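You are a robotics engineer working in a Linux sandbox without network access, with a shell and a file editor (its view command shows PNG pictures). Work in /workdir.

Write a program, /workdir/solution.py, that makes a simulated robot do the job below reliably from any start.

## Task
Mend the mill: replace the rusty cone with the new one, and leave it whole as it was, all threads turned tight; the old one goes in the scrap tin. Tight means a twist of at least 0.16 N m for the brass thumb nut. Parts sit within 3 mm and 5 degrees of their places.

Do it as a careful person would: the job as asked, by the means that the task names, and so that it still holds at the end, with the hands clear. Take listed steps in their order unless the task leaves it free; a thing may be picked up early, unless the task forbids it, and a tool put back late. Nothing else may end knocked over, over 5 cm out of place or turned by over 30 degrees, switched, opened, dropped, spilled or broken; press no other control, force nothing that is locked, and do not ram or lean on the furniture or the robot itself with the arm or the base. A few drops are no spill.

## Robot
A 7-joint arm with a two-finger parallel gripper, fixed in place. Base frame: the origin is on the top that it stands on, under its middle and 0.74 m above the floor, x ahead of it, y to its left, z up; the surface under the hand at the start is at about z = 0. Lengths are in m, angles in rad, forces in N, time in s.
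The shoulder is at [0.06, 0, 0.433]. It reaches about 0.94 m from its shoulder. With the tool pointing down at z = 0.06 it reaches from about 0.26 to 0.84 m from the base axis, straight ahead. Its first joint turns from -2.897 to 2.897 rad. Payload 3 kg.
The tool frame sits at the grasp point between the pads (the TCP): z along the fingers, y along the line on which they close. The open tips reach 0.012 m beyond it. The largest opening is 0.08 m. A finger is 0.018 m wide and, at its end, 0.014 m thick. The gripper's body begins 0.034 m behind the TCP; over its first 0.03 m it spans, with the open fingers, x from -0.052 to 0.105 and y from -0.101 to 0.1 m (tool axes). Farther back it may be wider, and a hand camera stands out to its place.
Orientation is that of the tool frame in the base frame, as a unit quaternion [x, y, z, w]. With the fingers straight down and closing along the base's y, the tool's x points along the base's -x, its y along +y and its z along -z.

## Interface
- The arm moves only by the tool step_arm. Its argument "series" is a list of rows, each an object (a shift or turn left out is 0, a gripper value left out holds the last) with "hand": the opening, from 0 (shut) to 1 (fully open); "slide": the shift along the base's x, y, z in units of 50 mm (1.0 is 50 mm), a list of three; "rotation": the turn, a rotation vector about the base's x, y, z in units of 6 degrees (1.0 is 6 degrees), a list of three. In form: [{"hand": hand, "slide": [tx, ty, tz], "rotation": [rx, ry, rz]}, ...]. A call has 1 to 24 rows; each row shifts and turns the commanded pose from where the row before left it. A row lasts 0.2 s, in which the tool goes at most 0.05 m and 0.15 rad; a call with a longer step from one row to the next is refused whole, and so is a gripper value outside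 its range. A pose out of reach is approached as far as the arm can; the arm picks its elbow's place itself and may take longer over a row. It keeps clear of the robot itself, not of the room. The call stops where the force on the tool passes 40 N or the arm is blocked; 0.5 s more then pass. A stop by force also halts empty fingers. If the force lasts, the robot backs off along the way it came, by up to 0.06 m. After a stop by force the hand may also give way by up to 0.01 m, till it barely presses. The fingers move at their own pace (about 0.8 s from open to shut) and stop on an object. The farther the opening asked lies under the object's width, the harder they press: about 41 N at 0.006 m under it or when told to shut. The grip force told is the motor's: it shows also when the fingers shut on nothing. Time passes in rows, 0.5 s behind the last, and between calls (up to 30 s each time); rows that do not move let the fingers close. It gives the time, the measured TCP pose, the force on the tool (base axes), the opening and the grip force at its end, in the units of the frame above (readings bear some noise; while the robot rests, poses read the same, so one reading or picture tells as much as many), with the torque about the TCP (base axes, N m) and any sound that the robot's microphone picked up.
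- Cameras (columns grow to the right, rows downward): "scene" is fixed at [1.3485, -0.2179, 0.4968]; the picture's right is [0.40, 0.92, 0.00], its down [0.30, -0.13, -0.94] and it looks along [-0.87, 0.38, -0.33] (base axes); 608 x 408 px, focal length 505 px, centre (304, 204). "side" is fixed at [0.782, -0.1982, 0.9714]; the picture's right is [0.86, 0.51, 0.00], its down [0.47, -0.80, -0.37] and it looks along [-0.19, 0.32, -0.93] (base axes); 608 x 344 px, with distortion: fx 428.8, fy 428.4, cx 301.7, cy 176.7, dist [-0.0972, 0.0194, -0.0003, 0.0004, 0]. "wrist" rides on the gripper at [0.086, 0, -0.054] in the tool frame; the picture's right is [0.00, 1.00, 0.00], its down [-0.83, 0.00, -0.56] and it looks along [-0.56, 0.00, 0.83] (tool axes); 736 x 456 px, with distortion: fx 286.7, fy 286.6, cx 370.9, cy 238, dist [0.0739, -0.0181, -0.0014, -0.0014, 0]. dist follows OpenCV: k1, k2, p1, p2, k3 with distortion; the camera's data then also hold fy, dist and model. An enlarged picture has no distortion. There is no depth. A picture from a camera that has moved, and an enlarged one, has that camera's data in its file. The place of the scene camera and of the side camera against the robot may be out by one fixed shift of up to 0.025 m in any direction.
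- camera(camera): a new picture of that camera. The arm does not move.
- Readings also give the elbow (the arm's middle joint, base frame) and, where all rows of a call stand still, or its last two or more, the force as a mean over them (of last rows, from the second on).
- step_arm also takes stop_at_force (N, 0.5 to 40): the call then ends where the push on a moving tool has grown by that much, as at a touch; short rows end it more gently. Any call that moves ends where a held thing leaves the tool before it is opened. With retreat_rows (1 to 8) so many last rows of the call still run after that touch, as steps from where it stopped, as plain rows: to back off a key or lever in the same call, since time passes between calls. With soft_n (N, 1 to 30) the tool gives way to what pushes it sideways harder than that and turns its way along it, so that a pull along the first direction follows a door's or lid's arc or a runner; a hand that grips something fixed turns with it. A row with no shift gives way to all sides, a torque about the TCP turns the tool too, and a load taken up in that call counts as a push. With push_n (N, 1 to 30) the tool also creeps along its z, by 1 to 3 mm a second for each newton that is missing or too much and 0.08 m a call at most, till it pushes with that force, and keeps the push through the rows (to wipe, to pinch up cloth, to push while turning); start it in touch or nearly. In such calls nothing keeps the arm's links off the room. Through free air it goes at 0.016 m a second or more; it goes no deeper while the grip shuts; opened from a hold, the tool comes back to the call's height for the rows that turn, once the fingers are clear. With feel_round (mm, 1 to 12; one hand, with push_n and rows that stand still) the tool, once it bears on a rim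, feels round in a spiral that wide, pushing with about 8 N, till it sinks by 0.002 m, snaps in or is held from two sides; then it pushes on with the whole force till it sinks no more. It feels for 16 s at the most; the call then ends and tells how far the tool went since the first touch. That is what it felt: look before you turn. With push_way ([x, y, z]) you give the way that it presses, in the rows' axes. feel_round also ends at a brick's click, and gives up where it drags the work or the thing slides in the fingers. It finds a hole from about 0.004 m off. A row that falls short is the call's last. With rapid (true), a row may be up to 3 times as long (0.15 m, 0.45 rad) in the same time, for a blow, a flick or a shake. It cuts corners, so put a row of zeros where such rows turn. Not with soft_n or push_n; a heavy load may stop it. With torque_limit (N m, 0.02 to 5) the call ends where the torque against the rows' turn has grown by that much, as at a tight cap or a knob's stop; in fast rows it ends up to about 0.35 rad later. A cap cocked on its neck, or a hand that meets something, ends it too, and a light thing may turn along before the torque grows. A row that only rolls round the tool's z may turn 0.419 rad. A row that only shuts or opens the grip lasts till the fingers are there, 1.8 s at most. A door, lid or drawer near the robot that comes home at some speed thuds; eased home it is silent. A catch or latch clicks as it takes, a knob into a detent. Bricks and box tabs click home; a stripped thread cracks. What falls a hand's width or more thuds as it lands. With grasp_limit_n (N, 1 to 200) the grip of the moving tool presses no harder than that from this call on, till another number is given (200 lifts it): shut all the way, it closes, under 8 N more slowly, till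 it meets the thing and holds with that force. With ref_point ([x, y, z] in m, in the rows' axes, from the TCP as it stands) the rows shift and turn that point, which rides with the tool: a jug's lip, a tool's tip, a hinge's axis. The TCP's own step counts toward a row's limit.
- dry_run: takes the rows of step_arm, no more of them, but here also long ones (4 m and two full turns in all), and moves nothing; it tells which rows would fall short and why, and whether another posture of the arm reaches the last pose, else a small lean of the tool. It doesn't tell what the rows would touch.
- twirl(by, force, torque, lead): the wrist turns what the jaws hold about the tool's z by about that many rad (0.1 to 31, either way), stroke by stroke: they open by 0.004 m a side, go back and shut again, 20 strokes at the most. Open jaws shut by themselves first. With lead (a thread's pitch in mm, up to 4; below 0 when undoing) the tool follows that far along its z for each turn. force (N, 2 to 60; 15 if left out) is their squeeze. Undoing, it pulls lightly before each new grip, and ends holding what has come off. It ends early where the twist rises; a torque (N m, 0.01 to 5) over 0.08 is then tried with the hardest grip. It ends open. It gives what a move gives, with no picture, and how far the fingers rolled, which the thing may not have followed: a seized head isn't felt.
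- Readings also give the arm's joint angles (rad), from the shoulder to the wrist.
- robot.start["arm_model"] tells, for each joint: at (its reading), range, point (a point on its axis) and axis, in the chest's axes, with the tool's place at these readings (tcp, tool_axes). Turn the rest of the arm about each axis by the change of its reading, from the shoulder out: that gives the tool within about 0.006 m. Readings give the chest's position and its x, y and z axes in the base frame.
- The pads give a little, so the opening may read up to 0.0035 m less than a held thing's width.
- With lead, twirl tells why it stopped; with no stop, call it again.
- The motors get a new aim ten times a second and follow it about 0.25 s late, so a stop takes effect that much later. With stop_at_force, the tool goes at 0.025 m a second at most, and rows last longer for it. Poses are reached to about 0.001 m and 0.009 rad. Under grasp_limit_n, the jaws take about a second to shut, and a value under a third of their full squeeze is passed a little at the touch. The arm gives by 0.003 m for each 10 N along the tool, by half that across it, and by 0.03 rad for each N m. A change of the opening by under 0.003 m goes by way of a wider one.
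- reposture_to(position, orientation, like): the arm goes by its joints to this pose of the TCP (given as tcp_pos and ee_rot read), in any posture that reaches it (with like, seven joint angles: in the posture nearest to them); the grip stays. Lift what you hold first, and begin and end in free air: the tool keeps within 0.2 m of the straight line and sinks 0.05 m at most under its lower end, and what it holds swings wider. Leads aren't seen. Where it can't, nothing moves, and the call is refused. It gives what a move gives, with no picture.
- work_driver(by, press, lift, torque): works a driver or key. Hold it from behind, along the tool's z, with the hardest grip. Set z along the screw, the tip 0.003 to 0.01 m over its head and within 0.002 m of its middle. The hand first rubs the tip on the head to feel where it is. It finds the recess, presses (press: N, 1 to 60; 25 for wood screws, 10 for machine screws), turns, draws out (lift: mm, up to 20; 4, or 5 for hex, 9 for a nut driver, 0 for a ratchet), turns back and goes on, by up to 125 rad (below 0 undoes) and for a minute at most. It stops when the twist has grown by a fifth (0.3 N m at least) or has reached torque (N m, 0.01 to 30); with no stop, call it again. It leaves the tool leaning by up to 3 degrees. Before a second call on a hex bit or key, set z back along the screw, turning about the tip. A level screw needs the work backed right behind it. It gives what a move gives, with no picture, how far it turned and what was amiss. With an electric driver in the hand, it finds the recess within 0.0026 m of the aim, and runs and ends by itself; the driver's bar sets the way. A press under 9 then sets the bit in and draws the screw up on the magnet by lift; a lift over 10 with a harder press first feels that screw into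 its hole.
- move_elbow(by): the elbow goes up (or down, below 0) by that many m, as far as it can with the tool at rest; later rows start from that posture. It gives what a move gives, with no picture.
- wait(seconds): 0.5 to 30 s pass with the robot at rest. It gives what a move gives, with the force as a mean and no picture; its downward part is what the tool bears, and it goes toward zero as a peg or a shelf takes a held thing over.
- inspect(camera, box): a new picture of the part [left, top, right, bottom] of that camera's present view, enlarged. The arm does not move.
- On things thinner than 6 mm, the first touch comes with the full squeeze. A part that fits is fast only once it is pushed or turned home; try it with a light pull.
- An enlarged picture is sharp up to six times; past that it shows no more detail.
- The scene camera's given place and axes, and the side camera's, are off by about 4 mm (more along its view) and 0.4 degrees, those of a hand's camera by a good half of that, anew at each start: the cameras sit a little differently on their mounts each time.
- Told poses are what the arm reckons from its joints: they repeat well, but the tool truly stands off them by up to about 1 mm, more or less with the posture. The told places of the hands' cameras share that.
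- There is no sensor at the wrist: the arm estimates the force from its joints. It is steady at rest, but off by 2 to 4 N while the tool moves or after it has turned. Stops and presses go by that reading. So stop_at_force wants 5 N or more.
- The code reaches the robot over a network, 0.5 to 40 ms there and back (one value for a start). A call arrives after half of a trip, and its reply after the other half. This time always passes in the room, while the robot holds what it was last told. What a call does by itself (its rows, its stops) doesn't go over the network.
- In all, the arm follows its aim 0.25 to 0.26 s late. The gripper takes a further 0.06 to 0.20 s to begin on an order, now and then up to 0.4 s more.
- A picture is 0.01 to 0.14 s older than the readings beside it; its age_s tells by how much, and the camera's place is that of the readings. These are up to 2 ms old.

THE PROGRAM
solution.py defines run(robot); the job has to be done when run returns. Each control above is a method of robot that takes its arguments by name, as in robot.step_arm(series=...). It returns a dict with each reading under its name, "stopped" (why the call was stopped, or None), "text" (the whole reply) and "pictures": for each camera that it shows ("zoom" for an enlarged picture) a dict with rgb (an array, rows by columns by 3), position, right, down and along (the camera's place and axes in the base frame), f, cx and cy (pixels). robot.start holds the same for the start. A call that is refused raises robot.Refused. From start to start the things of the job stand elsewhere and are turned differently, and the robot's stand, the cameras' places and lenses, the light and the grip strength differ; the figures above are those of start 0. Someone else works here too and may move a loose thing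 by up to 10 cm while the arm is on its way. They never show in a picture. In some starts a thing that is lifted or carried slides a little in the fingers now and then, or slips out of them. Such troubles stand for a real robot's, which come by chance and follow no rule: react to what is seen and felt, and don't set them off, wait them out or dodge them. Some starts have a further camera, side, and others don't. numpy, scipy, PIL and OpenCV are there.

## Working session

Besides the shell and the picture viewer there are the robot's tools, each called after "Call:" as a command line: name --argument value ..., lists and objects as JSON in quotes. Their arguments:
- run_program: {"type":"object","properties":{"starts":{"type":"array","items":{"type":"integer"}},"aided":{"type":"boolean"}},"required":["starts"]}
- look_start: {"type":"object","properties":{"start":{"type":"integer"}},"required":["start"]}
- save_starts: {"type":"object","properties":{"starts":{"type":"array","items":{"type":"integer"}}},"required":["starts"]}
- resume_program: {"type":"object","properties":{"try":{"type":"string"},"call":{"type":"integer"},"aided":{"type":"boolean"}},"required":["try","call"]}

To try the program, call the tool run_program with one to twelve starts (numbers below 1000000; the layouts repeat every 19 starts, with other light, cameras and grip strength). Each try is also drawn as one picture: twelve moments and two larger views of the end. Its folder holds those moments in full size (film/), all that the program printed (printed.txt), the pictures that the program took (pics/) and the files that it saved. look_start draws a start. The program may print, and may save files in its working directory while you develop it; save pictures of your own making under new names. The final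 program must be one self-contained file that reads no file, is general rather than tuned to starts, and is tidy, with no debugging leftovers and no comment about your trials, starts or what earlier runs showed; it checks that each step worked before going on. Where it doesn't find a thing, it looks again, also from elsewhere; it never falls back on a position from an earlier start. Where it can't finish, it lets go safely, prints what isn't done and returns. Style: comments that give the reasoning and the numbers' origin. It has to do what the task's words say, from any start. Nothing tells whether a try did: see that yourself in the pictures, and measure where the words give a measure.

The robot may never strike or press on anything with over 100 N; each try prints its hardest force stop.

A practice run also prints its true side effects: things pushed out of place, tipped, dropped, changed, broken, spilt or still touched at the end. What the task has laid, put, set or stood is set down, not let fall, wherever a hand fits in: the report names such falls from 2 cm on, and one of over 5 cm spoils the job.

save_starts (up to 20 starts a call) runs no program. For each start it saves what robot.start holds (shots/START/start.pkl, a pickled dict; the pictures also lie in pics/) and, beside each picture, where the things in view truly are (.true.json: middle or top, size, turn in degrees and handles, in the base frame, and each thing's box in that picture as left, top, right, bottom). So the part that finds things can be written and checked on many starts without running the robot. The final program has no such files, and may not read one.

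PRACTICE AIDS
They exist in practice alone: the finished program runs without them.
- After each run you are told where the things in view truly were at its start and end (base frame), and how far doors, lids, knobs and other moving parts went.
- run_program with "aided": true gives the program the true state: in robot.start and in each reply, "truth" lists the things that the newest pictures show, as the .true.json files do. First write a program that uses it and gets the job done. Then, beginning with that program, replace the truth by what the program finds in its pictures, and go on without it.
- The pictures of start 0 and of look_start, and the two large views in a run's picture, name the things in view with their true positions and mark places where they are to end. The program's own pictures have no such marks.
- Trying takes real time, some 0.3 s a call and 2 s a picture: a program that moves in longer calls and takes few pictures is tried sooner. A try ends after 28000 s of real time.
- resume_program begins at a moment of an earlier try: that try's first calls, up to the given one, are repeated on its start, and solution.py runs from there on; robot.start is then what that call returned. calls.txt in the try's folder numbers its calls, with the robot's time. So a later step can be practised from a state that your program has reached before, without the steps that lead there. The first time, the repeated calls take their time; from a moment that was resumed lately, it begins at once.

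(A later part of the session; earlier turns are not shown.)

View /workdir/m_scene0.png

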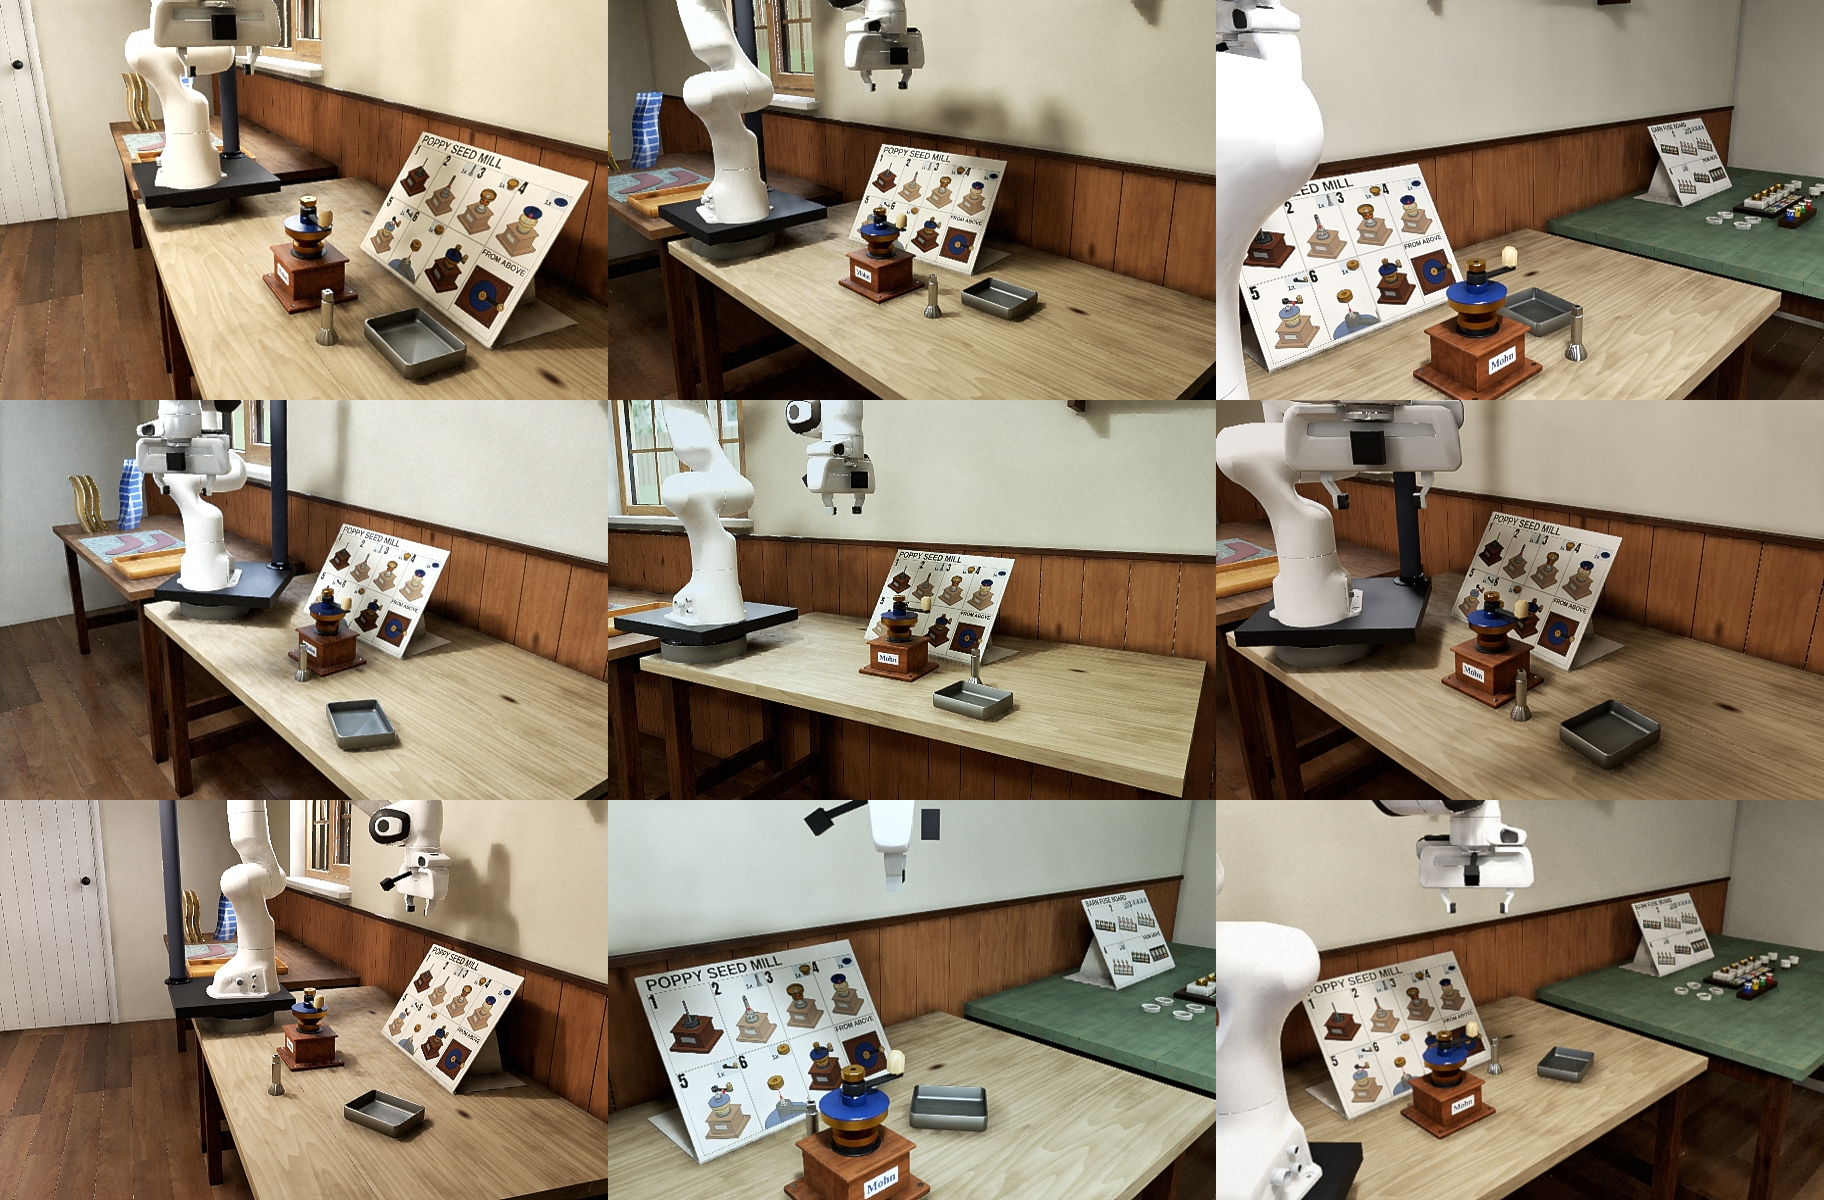

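View /workdir/m_scene1.png

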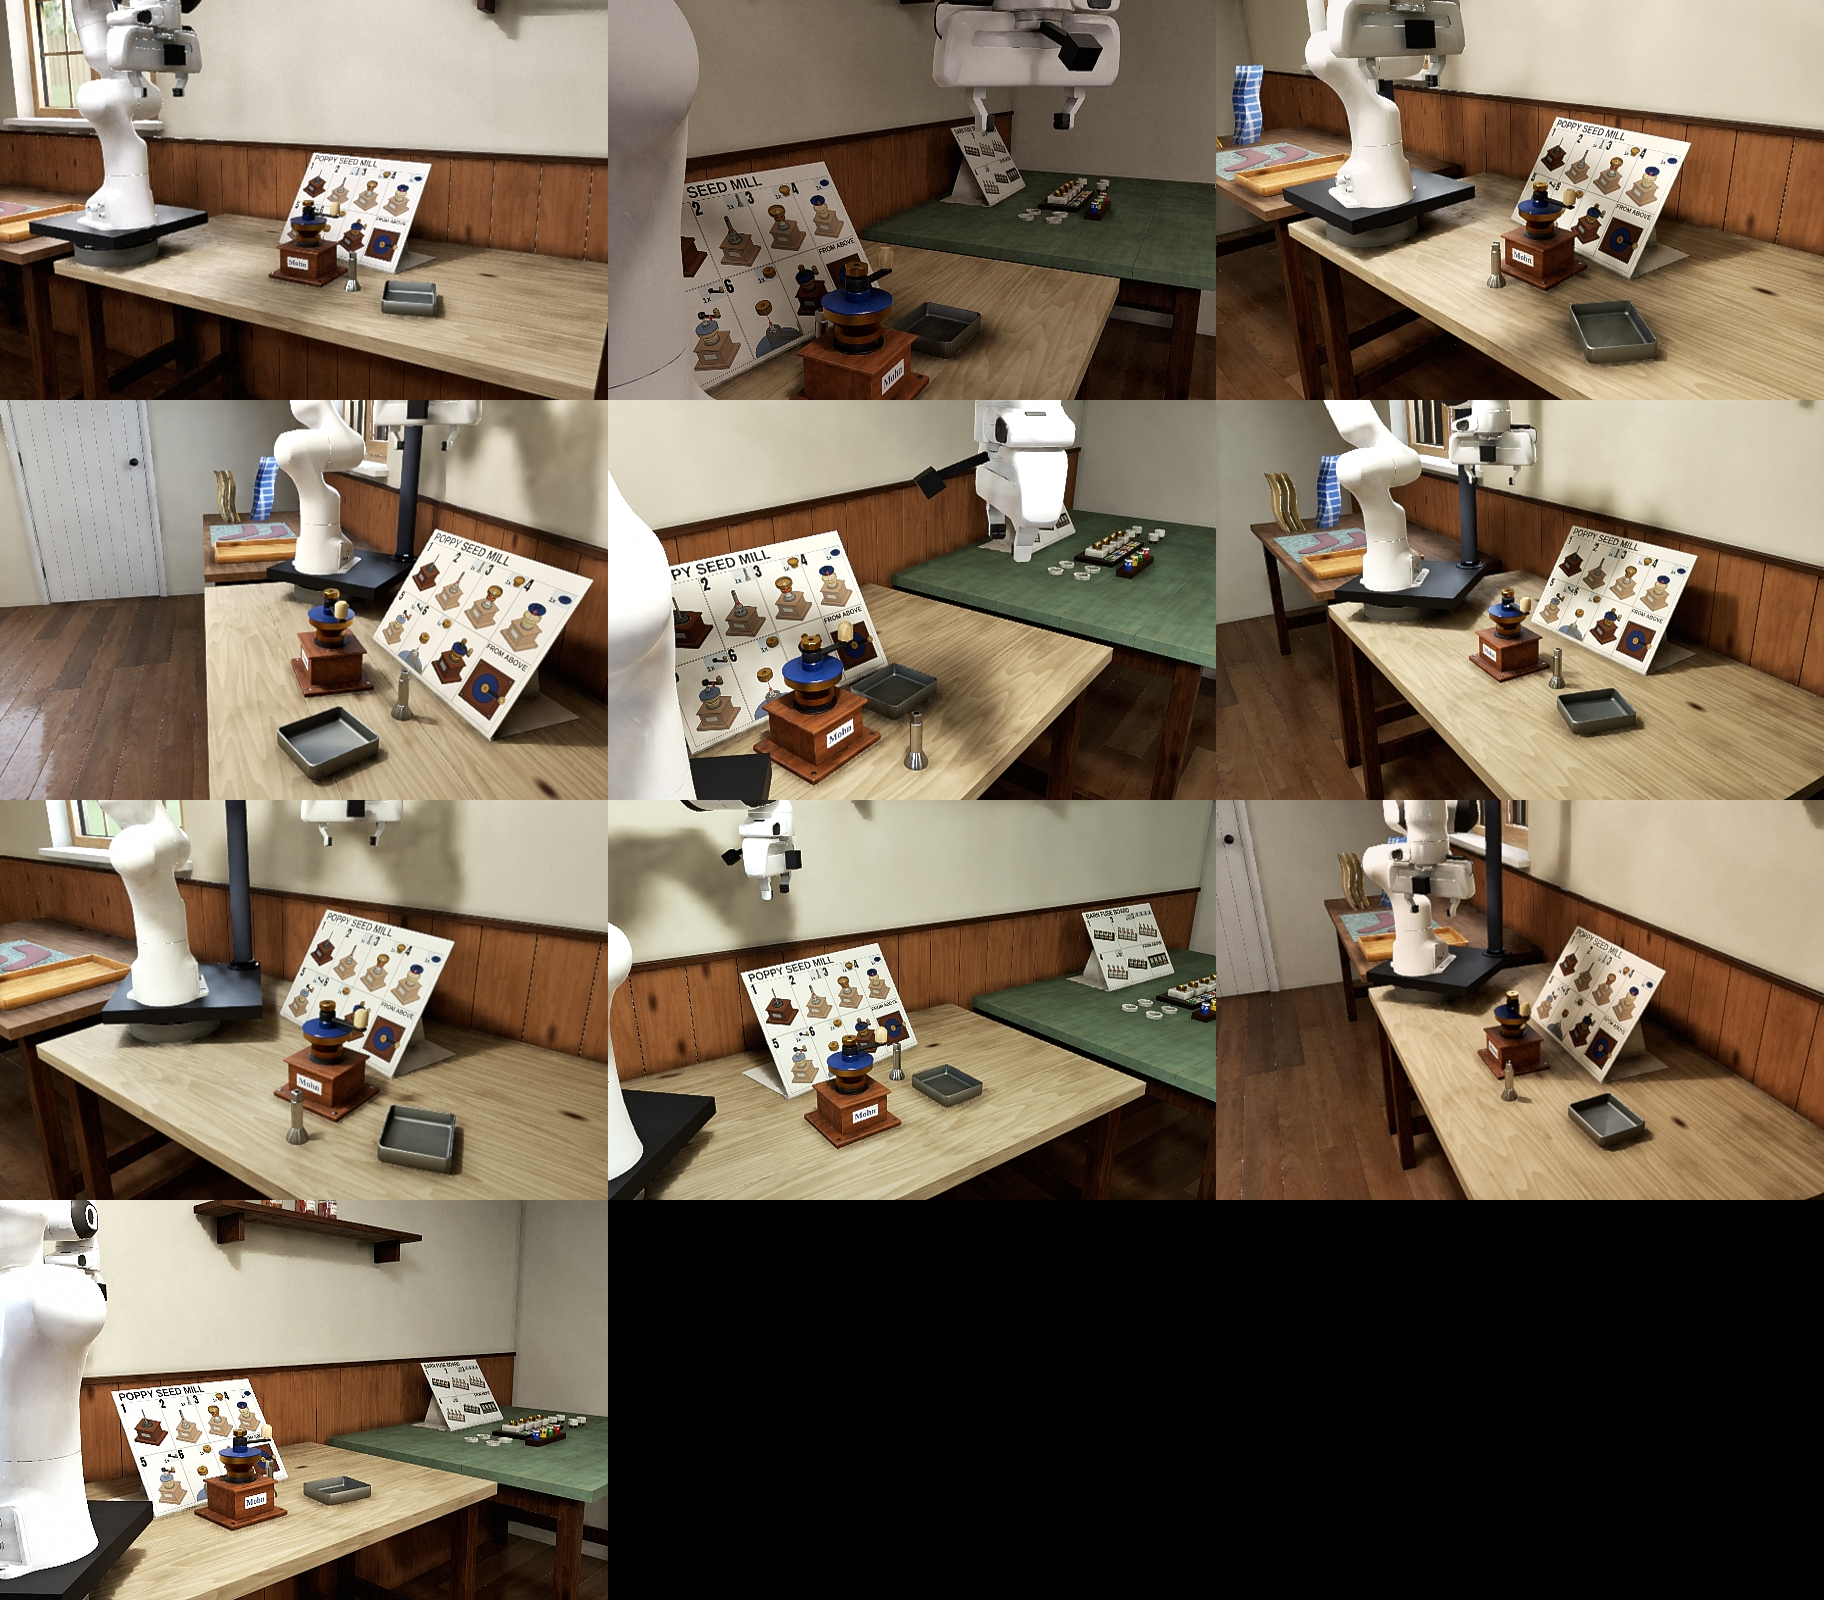

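View /workdir/m_wrist0.png

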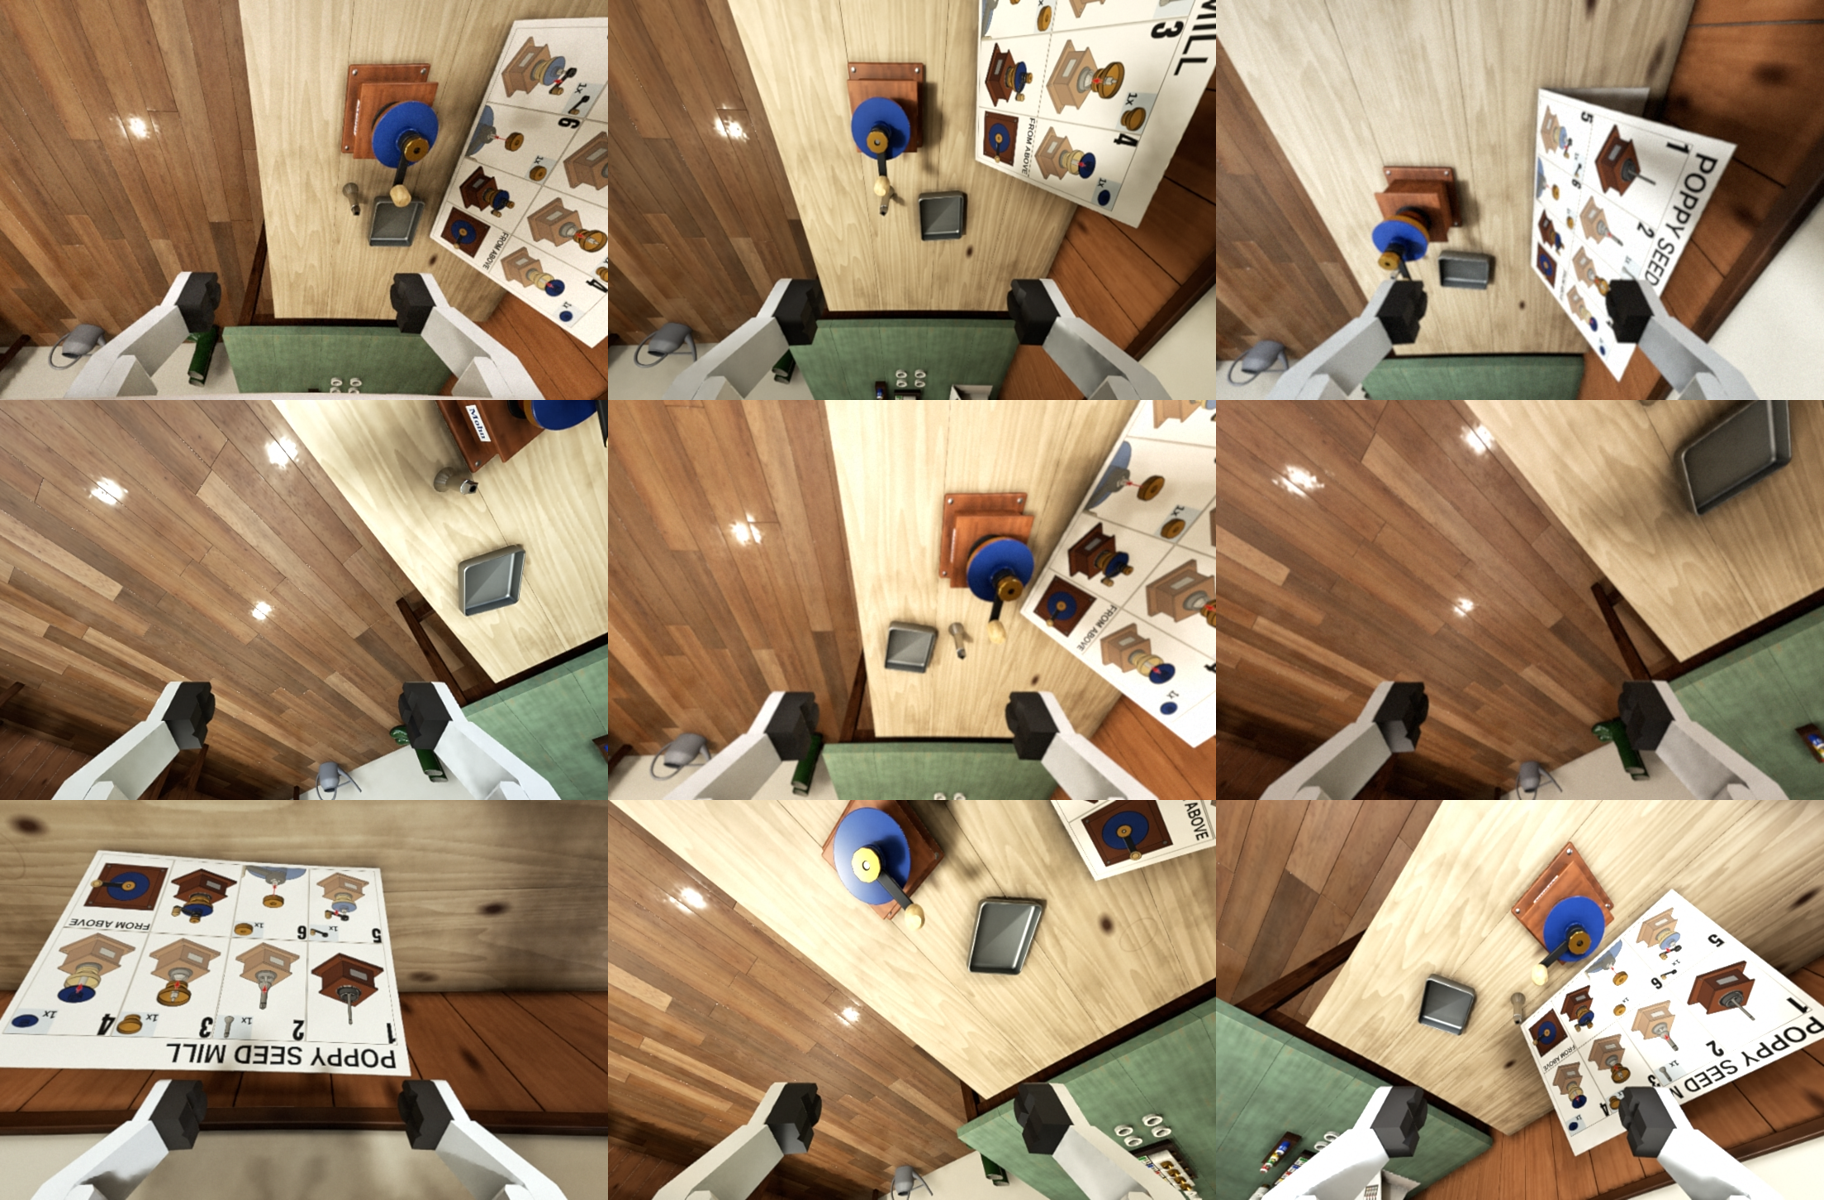

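```bash
cd /workdir; cat > solution.py <<'E'
import numpy as np
def run(robot):
    for box in ([20,140,290,380],[20,160,150,280],[110,160,260,280],[20,260,150,380],[110,240,260,360],[190,235,330,400],[330,295,390,375]):
        r=robot.inspect(camera='scene',box=box)
        print(r['text']); print({k:(v if k!='rgb' else v.shape) for k,v in r['pictures']['zoom'].items()})
    print([a for a in dir(robot) if not a.startswith('_')])
E
```

```text
(no output)
```

Call:
run_program --starts '[2]' --aided true

```text
start 2: the program ran to its end; ended at 0 s after 7 calls; force stops 0; side effects: none; picture: runs/002_start2/film.png
truly, at the start (base frame, m): new cone middle [0.648, 0.04, 0.045], turned 80.0 degrees; brass hopper middle [0.5, 0.12, 0.117], turned 0.0 degrees; hopper lid middle [0.5, 0.12, 0.146], turned 0.0 degrees; mill crank middle [0.535, 0.12, 0.176], turned 0.0 degrees; brass thumb nut middle [0.5, 0.12, 0.182], turned 0.0 degrees; scrap top [0.711, 0.179, 0.004], turned 83.0 degrees; poppy mill leaflet middle [0.496, 0.46, 0.133], turned -1.0 degrees
truly, at the end (base frame, m): new cone middle [0.648, 0.04, 0.045], turned 80.0 degrees; brass hopper middle [0.5, 0.12, 0.117], turned 0.0 degrees; hopper lid middle [0.5, 0.12, 0.146], turned 0.0 degrees; mill crank middle [0.535, 0.12, 0.176], turned 0.0 degrees; brass thumb nut middle [0.5, 0.12, 0.182], turned 0.0 degrees; scrap top [0.711, 0.179, 0.004], turned 83.0 degrees; poppy mill leaflet middle [0.496, 0.46, 0.133], turned -1.0 degrees
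1.70 times; it has an f, cx and cy of its own
{'position': array([-0.0415, -0.4578,  0.4881]), 'right': array([ 0.6668, -0.7453,  0.    ]), 'down': array([-0.1848, -0.1653, -0.9688]), 'along': array([ 0.722 ,  0.6459, -0.248 ]), 'f': 952.8, 'cx': 516.8, 'cy': 108.8, 'age_s': 0.089, 'rgb': (408, 608, 3)}
3.40 times; it has an f, cx and cy of its own
{'position': array([-0.0415, -0.4578,  0.4881]), 'right': array([ 0.6668, -0.7453,  0.    ]), 'down': array([-0.1848, -0.1653, -0.9688]), 'along': array([ 0.722 ,  0.6459, -0.248 ]), 'f': 1905.7, 'cx': 1033.6, 'cy': 149.6, 'age_s': 0.062, 'rgb': (408, 608, 3)}
3.40 times; it has an f, cx and cy of its own
{'position': array([-0.0415, -0.4578,  0.4881]), 'right': array([ 0.6668, -0.7453,  0.    ]), 'down': array([-0.1848, -0.1653, -0.9688]), 'along': array([ 0.722 ,  0.6459, -0.248 ]), 'f': 1905.7, 'cx': 708.6, 'cy': 149.6, 'age_s': 0.036, 'rgb': (408, 608, 3)}
3.40 times; it has an f, cx and cy of its own
{'position': array([-0.0415, -0.4578,  0.4881]), 'right': array([ 0.6668, -0.7453,  0.    ]), 'down': array([-0.1848, -0.1653, -0.9688]), 'along': array([ 0.722 ,  0.6459, -0.248 ]), 'f': 1905.7, 'cx': 1033.6, 'cy': -190.4, 'age_s': 0.076, 'rgb': (408, 608, 3)}
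3.40 times; it has an f, cx and cy of its own
{'position': array([-0.0415, -0.4578,  0.4881]), 'right': array([ 0.6668, -0.7453,  0.    ]), 'down': array([-0.1848, -0.1653, -0.9688]), 'along': array([ 0.722 ,  0.6459, -0.248 ]), 'f': 1905.7, 'cx': 708.6, 'cy': -122.4, 'age_s': 0.049, 'rgb': (408, 608, 3)}
2.47 times; it has an f, cx and cy of its own
{'position': array([-0.0415, -0.4578,  0.4881]), 'right': array([ 0.6668, -0.7453,  0.    ]), 'down': array([-0.1848, -0.1653, -0.9688]), 'along': array([ 0.722 ,  0.6459, -0.248 ]), 'f': 1385.9, 'cx': 412.8, 'cy': -76.7, 'age_s': 0.099, 'rgb': (408, 608, 3)}
5.10 times; it has an f, cx and cy of its own
{'position': array([-0.0415, -0.4578,  0.4881]), 'right': array([ 0.6668, -0.7453,  0.    ]), 'down': array([-0.1848, -0.1653, -0.9688]), 'along': array([ 0.722 ,  0.6459, -0.248 ]), 'f': 2858.5, 'cx': 18.4, 'cy': -464.1, 'age_s': 0.063, 'rgb': (408, 608, 3)}
['Refused', 'start']
```

```bash
cd /workdir; ls -R runs/002_start2; cat runs/002_start2/calls.txt; cat > mont.py <<'E'
import sys
from PIL import Image, ImageDraw
def mont(files,out,cols=3,size=None,label=True):
    ims=[Image.open(f).convert('RGB') for f in files]
    if size is None: size=ims[0].size
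    W=Image.new('RGB',(size[0]*min(cols,len(ims)),size[1]*((len(ims)+cols-1)//cols)))
    for i,im in enumerate(ims):
        im=im.resize(size,Image.LANCZOS)
        if label: ImageDraw.Draw(im).text((3,3),'/'.join(files[i].split('/')[-3::2]),fill=(255,0,0))
        W.paste(im,(size[0]*(i%cols),size[1]*(i//cols)))
    W.save(out)
if __name__=='__main__':
    out=sys.argv[1]; cols=int(sys.argv[2]); w=int(sys.argv[3]); files=sys.argv[4:]
    s=Image.open(files[0]).size
    mont(files,out,cols,(w,int(w*s[1]/s[0])))
E
python3 mont.py m.png 3 608 $(ls runs/002_start2/pics/*zoom*.png | tail -6)
```

```text
runs/002_start2:
calls.txt
film
film.png
pics
printed.txt
solution.py

runs/002_start2/film:
00_0s.png
01_0s.png
02_0s.png
03_0s.png
04_0s.png
05_0s.png
06_0s.png
07_0s.png
08_0s.png
09_0s.png
10_0s.png
11_0s.png

runs/002_start2/pics:
000_scene.json
000_scene.png
000_side.json
000_side.png
000_wrist.json
000_wrist.png
001_zoom.json
001_zoom.png
002_zoom.json
002_zoom.png
003_zoom.json
003_zoom.png
004_zoom.json
004_zoom.png
005_zoom.json
005_zoom.png
006_zoom.json
006_zoom.png
007_zoom.json
007_zoom.png
1 0.0 s inspect
2 0.1 s inspect
3 0.1 s inspect
4 0.2 s inspect
5 0.2 s inspect
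6 0.2 s inspect
7 0.3 s inspect
```

View /workdir/m.png

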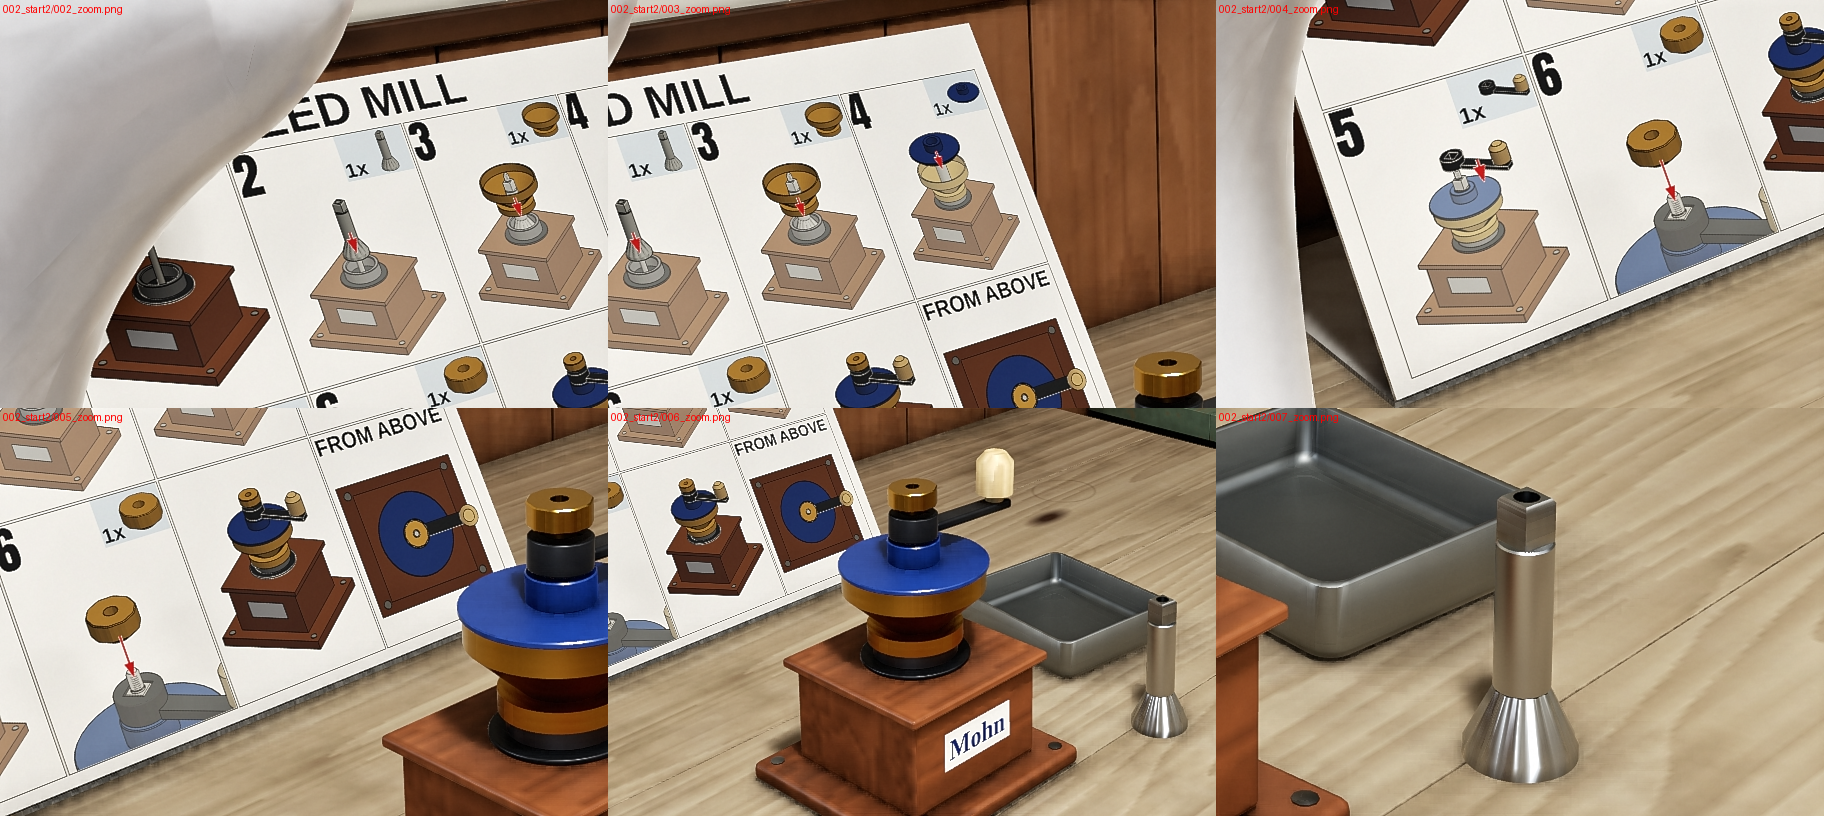

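```bash
cd /workdir; mkdir -p dev; cat > dev/base.py <<'E'
import numpy as np, cv2, pickle, time
from scipy.spatial.transform import Rotation as Rot
np.set_printoptions(precision=4,suppress=True,linewidth=160)
def down(yaw):
    # tool x (camera side) points along -[cos yaw, sin yaw]
    return Rot.from_euler('z',yaw)*Rot.from_quat([0,1,0,0])
class Arm:
    def __init__(s,robot):
        s.r=robot; s.last=robot.start; s.upd(robot.start)
    def upd(s,r):
        if 'tcp_pos' in r:
            s.last=r; s.p=np.array(r['tcp_pos']); s.R=Rot.from_quat(r['ee_rot'])
        return r
    def rows(s,p,R,v=0.04,w=0.14,hand=None):
        d=np.array(p)-s.p; rv=(R*s.R.inv()).as_rotvec()
        n=max(1,int(np.ceil(max(np.linalg.norm(d)/v,np.linalg.norm(rv)/w))))
        row={'slide':list(d/n/0.05),'rotation':list(rv/n/np.radians(6))}
        if hand is not None: row['hand']=hand
        return [row]*n
    def go(s,p,R=None,v=0.04,w=0.14,hand=None,**kw):
        R=s.R if R is None else R
        rows=s.rows(p,R,v,w,hand)
        for i in range(0,len(rows),24):
            r=s.upd(s.r.step_arm(series=rows[i:i+24],**kw))
            if r['stopped']: print('STOP',r['stopped']); break
        print('go',np.array(p),'err',(s.p-p)*1e3,np.degrees((s.R*R.inv()).as_rotvec()),'F',r['ft_force'],'T',r['wrist_torque'],'gap',r['finger_gap'],'q7',r['joint angles'][6])
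        return r
    def grip(s,gap,**kw):
        r=s.upd(s.r.step_arm(series=[{'hand':gap/0.08}],**kw))
        print('grip',gap,'->',r['finger_gap'],r['gripper_force'],s.p,'F',r['ft_force'],'T',r['wrist_torque'],r['stopped'])
        return r
    def campose(s):
        M=s.R.as_matrix()
        C=s.p+M@np.array([0.086,0,-0.054])
        return C,M@np.array([0,1,0]),M@np.array([-0.8277,0,-0.5611]),M@np.array([-0.5611,0,0.8277])
    def zoom(s,P,half,cam='wrist'):
        c=s.r.start['pictures'][cam]
        if cam=='wrist': C,a,b,z=s.campose()
        else: C,a,b,z=c['position'],c['right'],c['down'],c['along']
        d=np.array(P)-C; Z=d@z
        x,y=d@a/Z,d@b/Z
        if 'dist' in c:
            r2=x*x+y*y; k=1+c['dist'][0]*r2+c['dist'][1]*r2*r2; x*=k;y*=k
        u,v=c['f']*x+c['cx'],c['f']*y+c['cy']; h=half*c['f']/Z
        H,W=c['rgb'].shape[:2]
        box=[int(max(0,u-h)),int(max(0,v-h)),int(min(W,u+h)),int(min(H,v+h))]
        r=s.r.inspect(camera=cam,box=box)
        print('zoom',cam,box,r['text'][:20])
        return r['pictures']['zoom']
def truth(r,name):
    for t in r['truth']['things'] if isinstance(r['truth'],dict) else r['truth']:
        if t['name']==name: return t
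E
cat > dev/e1.py <<'E'
def run(robot):
    a=Arm(robot)
    print(robot.start['truth'])
    M=np.array([0.5,0.12,0])
    t=time.time()
    r=a.go(M+[0,0,0.30],down(0)); print(r['text']); print(r.keys(), r['pictures'].keys(), time.time()-t)
    r=a.go(M+[0,0,0.30],down(0))
    r=a.go(M+[0,0,0.30],down(0))
    r=a.go(M+[0,0,0.23],down(0))
    r=a.go(M+[0,0,0.23],down(0))
    robot.camera(camera='wrist')
    a.zoom(M+[0,0,0.17],0.05)
    a.zoom(M+[0,0,0.19],0.02)
    a.go(M+[0,0,0.184],down(0),hand=0.05/0.08)
    a.grip(0.0,grasp_limit_n=10)
    a.zoom(M+[0,0,0.18],0.04)
    a.zoom(M+[0,0,0.17],0.05,'scene')
    a.grip(0.04,grasp_limit_n=200)
    t=time.time()
    r=a.upd(robot.twirl(by=-25,force=30,lead=-1.25)); print(r['text'],time.time()-t)
    a.zoom(M+[0,0,0.17],0.05,'scene')
E
cat dev/base.py dev/e1.py > solution.py
```

```text
(no output)
```

Call:
run_program --starts '[2]' --aided true

```text
start 2: the program ran to its end; ended at 73 s after 15 calls; force stops 0; side effects: none; picture: runs/003_start2/film.png
truly, at the start (base frame, m): new cone middle [0.648, 0.04, 0.045], turned 80.0 degrees; brass hopper middle [0.5, 0.12, 0.117], turned 0.0 degrees; hopper lid middle [0.5, 0.12, 0.146], turned 0.0 degrees; mill crank middle [0.535, 0.12, 0.176], turned 0.0 degrees; brass thumb nut middle [0.5, 0.12, 0.182], turned 0.0 degrees; scrap top [0.711, 0.179, 0.004], turned 83.0 degrees; poppy mill leaflet middle [0.496, 0.46, 0.133], turned -1.0 degrees
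truly, at the end (base frame, m): new cone middle [0.648, 0.04, 0.045], turned 80.0 degrees; brass hopper middle [0.5, 0.12, 0.117], turned 0.0 degrees; hopper lid middle [0.5, 0.12, 0.146], turned 0.0 degrees; mill crank middle [0.511, 0.153, 0.178], turned 71.0 degrees; brass thumb nut middle [0.5, 0.12, 0.185], turned 71.0 degrees; rusty cone middle [0.5, 0.12, 0.128], turned 71.0 degrees; scrap top [0.711, 0.179, 0.004], turned 83.0 degrees; scrap tin middle [0.711, 0.179, 0.015], turned 83.0 degrees; poppy mill leaflet middle [0.496, 0.46, 0.133], turned -1.0 degrees
'poppy mill leaflet', 'centre': [0.496, 0.46, 0.133], 'size': [0.42, 0.193, 0.265], 'yaw': -1.0, 'tilt': 0, 'foot_top_z': [0.0, 0.265]}]
go [0.5  0.12 0.3 ] err [-0.5  0.6  0.3] [ 0.     -0.1146  0.    ] F [-0.5, -0.2, -1.7] T [0.11, -0.02, -0.09] gap 0.0799 q7 0.297
clock: 2.9
tcp_pos: [0.4995, 0.1206, 0.3003]
ee_rot: [0.0, 1.0, 0.0, 0.001]
ft_force: [-0.5, -0.2, -1.7]
wrist_torque: [0.11, -0.02, -0.09]
finger_gap: 0.0799
gripper_force: 0.1
joint angles: [0.625, -0.07, -0.361, 2.525, -0.038, 0.681, 0.297]
elbow: [0.122, 0.0089, 0.7541]
joints allow a turn about the tool's z of: [1.745, -4.538]
chest position: [-0.0002, -0.0002, 0.433]
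chest axes: [[1.0, 0.0, 0.0], [0.0, 1.0, 0.0], [0.0, 0.0, 1.0]]
dict_keys(['stopped', 'text', 'clock', 'tcp_pos', 'ee_rot', 'ft_force', 'wrist_torque', 'finger_gap', 'gripper_force', 'joint angles', 'elbow', "joints allow a turn about the tool's z of", 'chest position', 'chest axes', 'truth', 'pictures']) dict_keys([]) 1.122602939605713
go [0.5  0.12 0.3 ] err [ 0.   0.1 -0.1] [ 0.      0.     -0.1146] F [0.0, 0.3, 0.3] T [0.09, 0.09, -0.07] gap 0.0799 q7 0.295
go [0.5  0.12 0.3 ] err [ 0.9 -0.7 -0.1] [0. 0. 0.] F [-0.2, 0.7, -0.2] T [0.02, 0.06, -0.09] gap 0.0799 q7 0.291
go [0.5  0.12 0.23] err [-0.4 -0.8  0.5] [ 0.      0.     -0.1146] F [-0.1, -0.8, 0.4] T [0.15, 0.0, -0.05] gap 0.0799 q7 0.206
go [0.5  0.12 0.23] err [-0.4  0.7 -0.5] [0. 0. 0.] F [-0.2, -1.3, 0.2] T [0.11, -0.04, -0.03] gap 0.0799 q7 0.209
zoom wrist [268, 153, 470, 354] 2.28 times; it has a
zoom wrist [323, 235, 414, 327] 4.96 times; it has a
go [0.5   0.12  0.184] err [ 0.  -0.2 -0.1] [0. 0. 0.] F [-1.1, -0.6, 0.6] T [0.2, -0.09, -0.1] gap 0.05 q7 0.103
grip 0.0 -> 0.0292 10.7 [0.5    0.12   0.1835] F [-0.7, 0.9, 0.4] T [0.11, -0.08, -0.17] None
zoom wrist [251, 236, 490, 456] 2.13 times; it has a
zoom scene [224, 245, 290, 312] 6.09 times; it has a
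grip 0.04 -> 0.0402 0.1 [0.4999 0.1199 0.1834] F [-0.3, 0.5, 0.0] T [0.08, -0.04, -0.15] None
clock: 73.1
tcp_pos: [0.5, 0.1196, 0.1857]
ee_rot: [0.816, 0.578, -0.002, 0.004]
ft_force: [0.8, 0.9, -1.9]
mean force: [0.74, 0.96, -1.61]
wrist_torque: [0.11, -0.04, -0.3]
finger_gap: 0.0448
gripper_force: 0.1
joint angles: [-0.7, 0.393, 0.867, 2.498, -0.702, 0.487, -3.608]
elbow: [0.231, -0.062, 0.705]
chest position: [-0.0002, -0.0002, 0.433]
chest axes: [[1.0, 0.0, 0.0], [0.0, 1.0, 0.0], [0.0, 0.0, 1.0]]
fingers rolled: -13.806
strokes: 6 52.26028394699097
zoom scene [224, 245, 290, 312] 6.09 times; it has a
```

```bash
cd /workdir; head -c 1500 runs/003_start2/printed.txt; ls runs/003_start2/pics; python3 mont.py m.png 3 620 $(ls runs/003_start2/pics/*.png | grep -v 000_)
```

```text
[{'name': 'new cone', 'centre': [0.648, 0.04, 0.045], 'size': [0.035, 0.035, 0.09], 'yaw': 80.0, 'tilt': 0, 'foot_top_z': [0.0, 0.09]}, {'name': 'brass hopper', 'centre': [0.5, 0.12, 0.117], 'size': [0.086, 0.088, 0.047], 'yaw': 0.0, 'tilt': 0, 'foot_top_z': [0.093, 0.14]}, {'name': 'hopper lid', 'centre': [0.5, 0.12, 0.146], 'size': [0.09, 0.092, 0.023], 'yaw': 0.0, 'tilt': 0, 'foot_top_z': [0.134, 0.157]}, {'name': 'mill crank', 'centre': [0.535, 0.12, 0.176], 'size': [0.099, 0.03, 0.038], 'yaw': 0.0, 'tilt': 3, 'foot_top_z': [0.155, 0.197]}, {'name': 'brass thumb nut', 'centre': [0.5, 0.12, 0.182], 'size': [0.029, 0.029, 0.016], 'yaw': 0.0, 'tilt': 0, 'foot_top_z': [0.174, 0.19]}, {'name': 'scrap', 'top': [0.711, 0.179, 0.004], 'size': [0.124, 0.104], 'yaw': 83.0}, {'name': 'poppy mill leaflet', 'centre': [0.496, 0.46, 0.133], 'size': [0.42, 0.193, 0.265], 'yaw': -1.0, 'tilt': 0, 'foot_top_z': [0.0, 0.265]}]
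go [0.5  0.12 0.3 ] err [-0.5  0.6  0.3] [ 0.     -0.1146  0.    ] F [-0.5, -0.2, -1.7] T [0.11, -0.02, -0.09] gap 0.0799 q7 0.297
clock: 2.9
tcp_pos: [0.4995, 0.1206, 0.3003]
ee_rot: [0.0, 1.0, 0.0, 0.001]
ft_force: [-0.5, -0.2, -1.7]
wrist_torque: [0.11, -0.02, -0.09]
finger_gap: 0.0799
gripper_force: 0.1
joint angles: [0.625, -0.07, -0.361, 2.525, -0.038, 0.681, 0.297]
elbow: [0.122, 0.0089, 0.7541]
joints allow a turn about the tool's z of: [1.745, -4.538]
chest position: [-0.0002, -0.0002, 0.433]
chest axes: [[1.0, 0.0, 0.0], [0.0, 1.0, 0.0], [0.0, 0.0, 1.0]]
dict000_scene.json
000_scene.png
000_side.json
000_side.png
000_wrist.json
000_wrist.png
007_wrist.json
007_wrist.png
008_zoom.json
008_zoom.png
009_zoom.json
009_zoom.png
012_zoom.json
012_zoom.png
013_zoom.json
013_zoom.png
018_zoom.json
018_zoom.png
```

View /workdir/m.png

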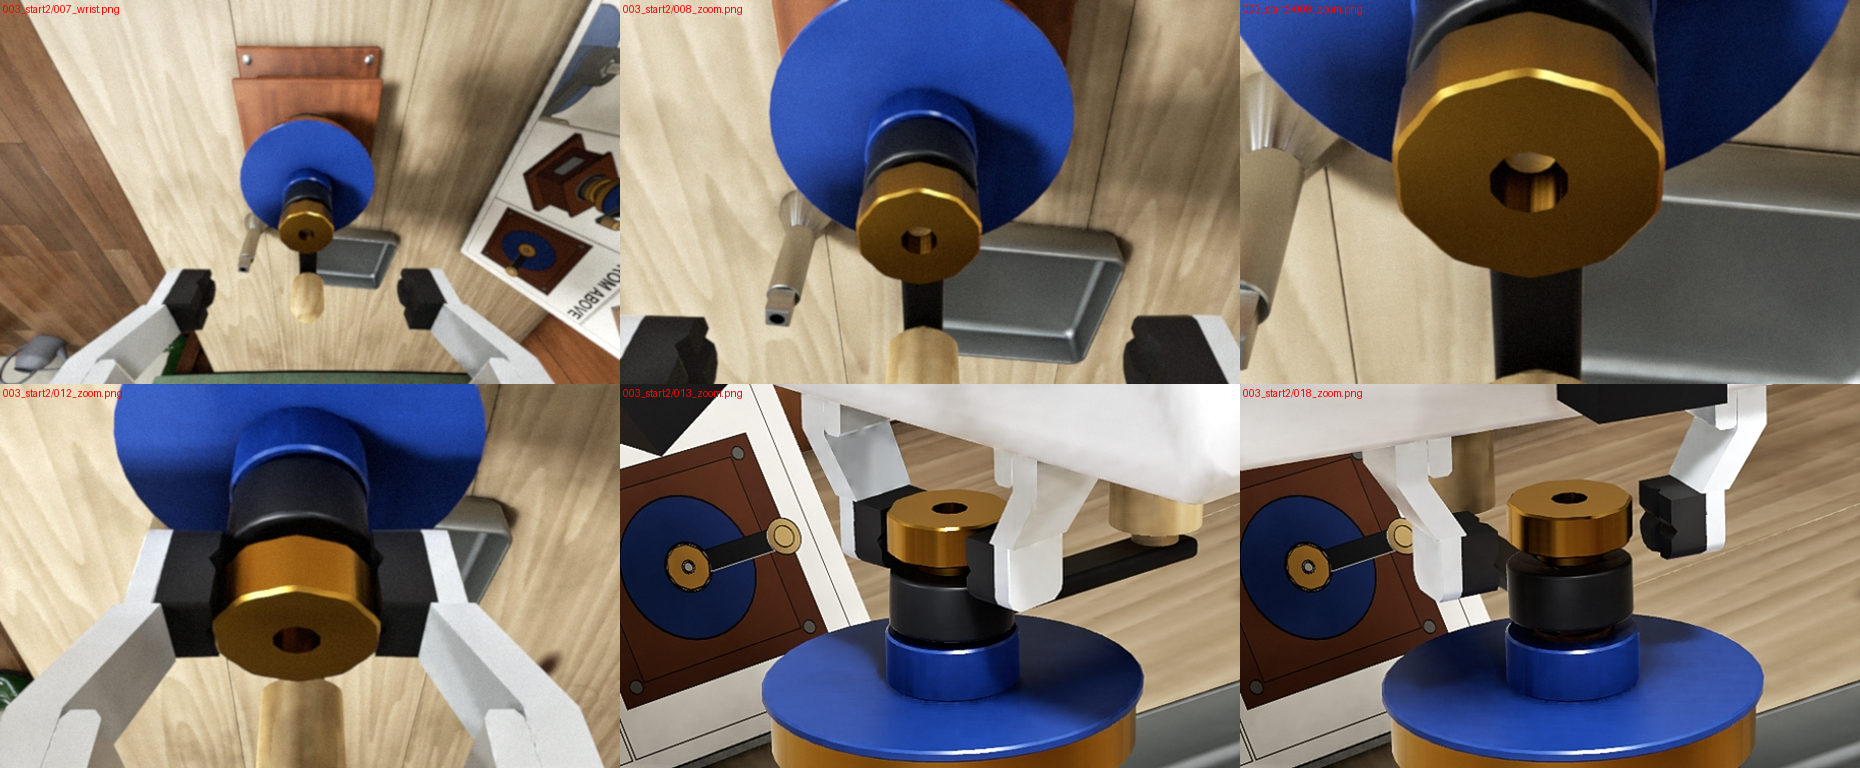

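```bash
cd /workdir; cat > dev/e2.py <<'E'
def run(robot):
    a=Arm(robot)
    M=np.array([0.5,0.12,0])
    def rep(tag,r,T): print(tag,(np.array(r['tcp_pos'])-T)*1e3,r['ee_rot'],r['ft_force'],r.get('mean force'),r['wrist_torque'],r['joint angles'],r['clock'])
    T=M+[0,0,0.30]
    r=a.go(T,down(0))
    for i in range(3): rep('wait',a.upd(robot.wait(seconds=0.5)),T)
    for i in range(4): rep('zero',a.upd(robot.step_arm(series=[{'slide':[0,0,0]}])),T)
    for i in range(4):
        T=T+[0.0005,0,0]
        rep('x.5',a.upd(robot.step_arm(series=[{'slide':[0.01,0,0]}])),T)
    for i in range(4):
        T=T+[0,0.0002,0]
        rep('y.2',a.upd(robot.step_arm(series=[{'slide':[0,0.004,0]}])),T)
    for i in range(4):
        T=T+[0,0,-0.02]
        rep('z-20',a.upd(robot.step_arm(series=[{'slide':[0,0,-0.2]}]*2)),T)
    for i in range(2):
        T=T+[0,0,0.04]
        rep('z+40 0',a.upd(robot.step_arm(series=[{'slide':[0,0,0.4]}]*2+[{}]*3)),T)
    for sg in (1,1,-1,-1):
        rep('rot',a.upd(robot.step_arm(series=[{'rotation':[0,0,sg*3.75]}]*4)),T)
        rep('wait',a.upd(robot.wait(seconds=0.5)),T)
    for i in range(3):
        T=T+[0.05,-0.1,0]
        rep('xy',a.upd(robot.step_arm(series=[{'slide':[0.25,-0.5,0]}]*4)),T)
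        rep('wait',a.upd(robot.wait(seconds=0.5)),T)
    print(robot.dry_run(series=[{'slide':[4,0,0]},{'slide':[4,0,0]}]))
    a.grip(0.03); robot.inspect(camera='wrist',box=[280,300,460,420]); a.grip(0.0); robot.inspect(camera='wrist',box=[280,300,460,420])
E
cat dev/base.py dev/e2.py > solution.py
```

```text
(no output)
```

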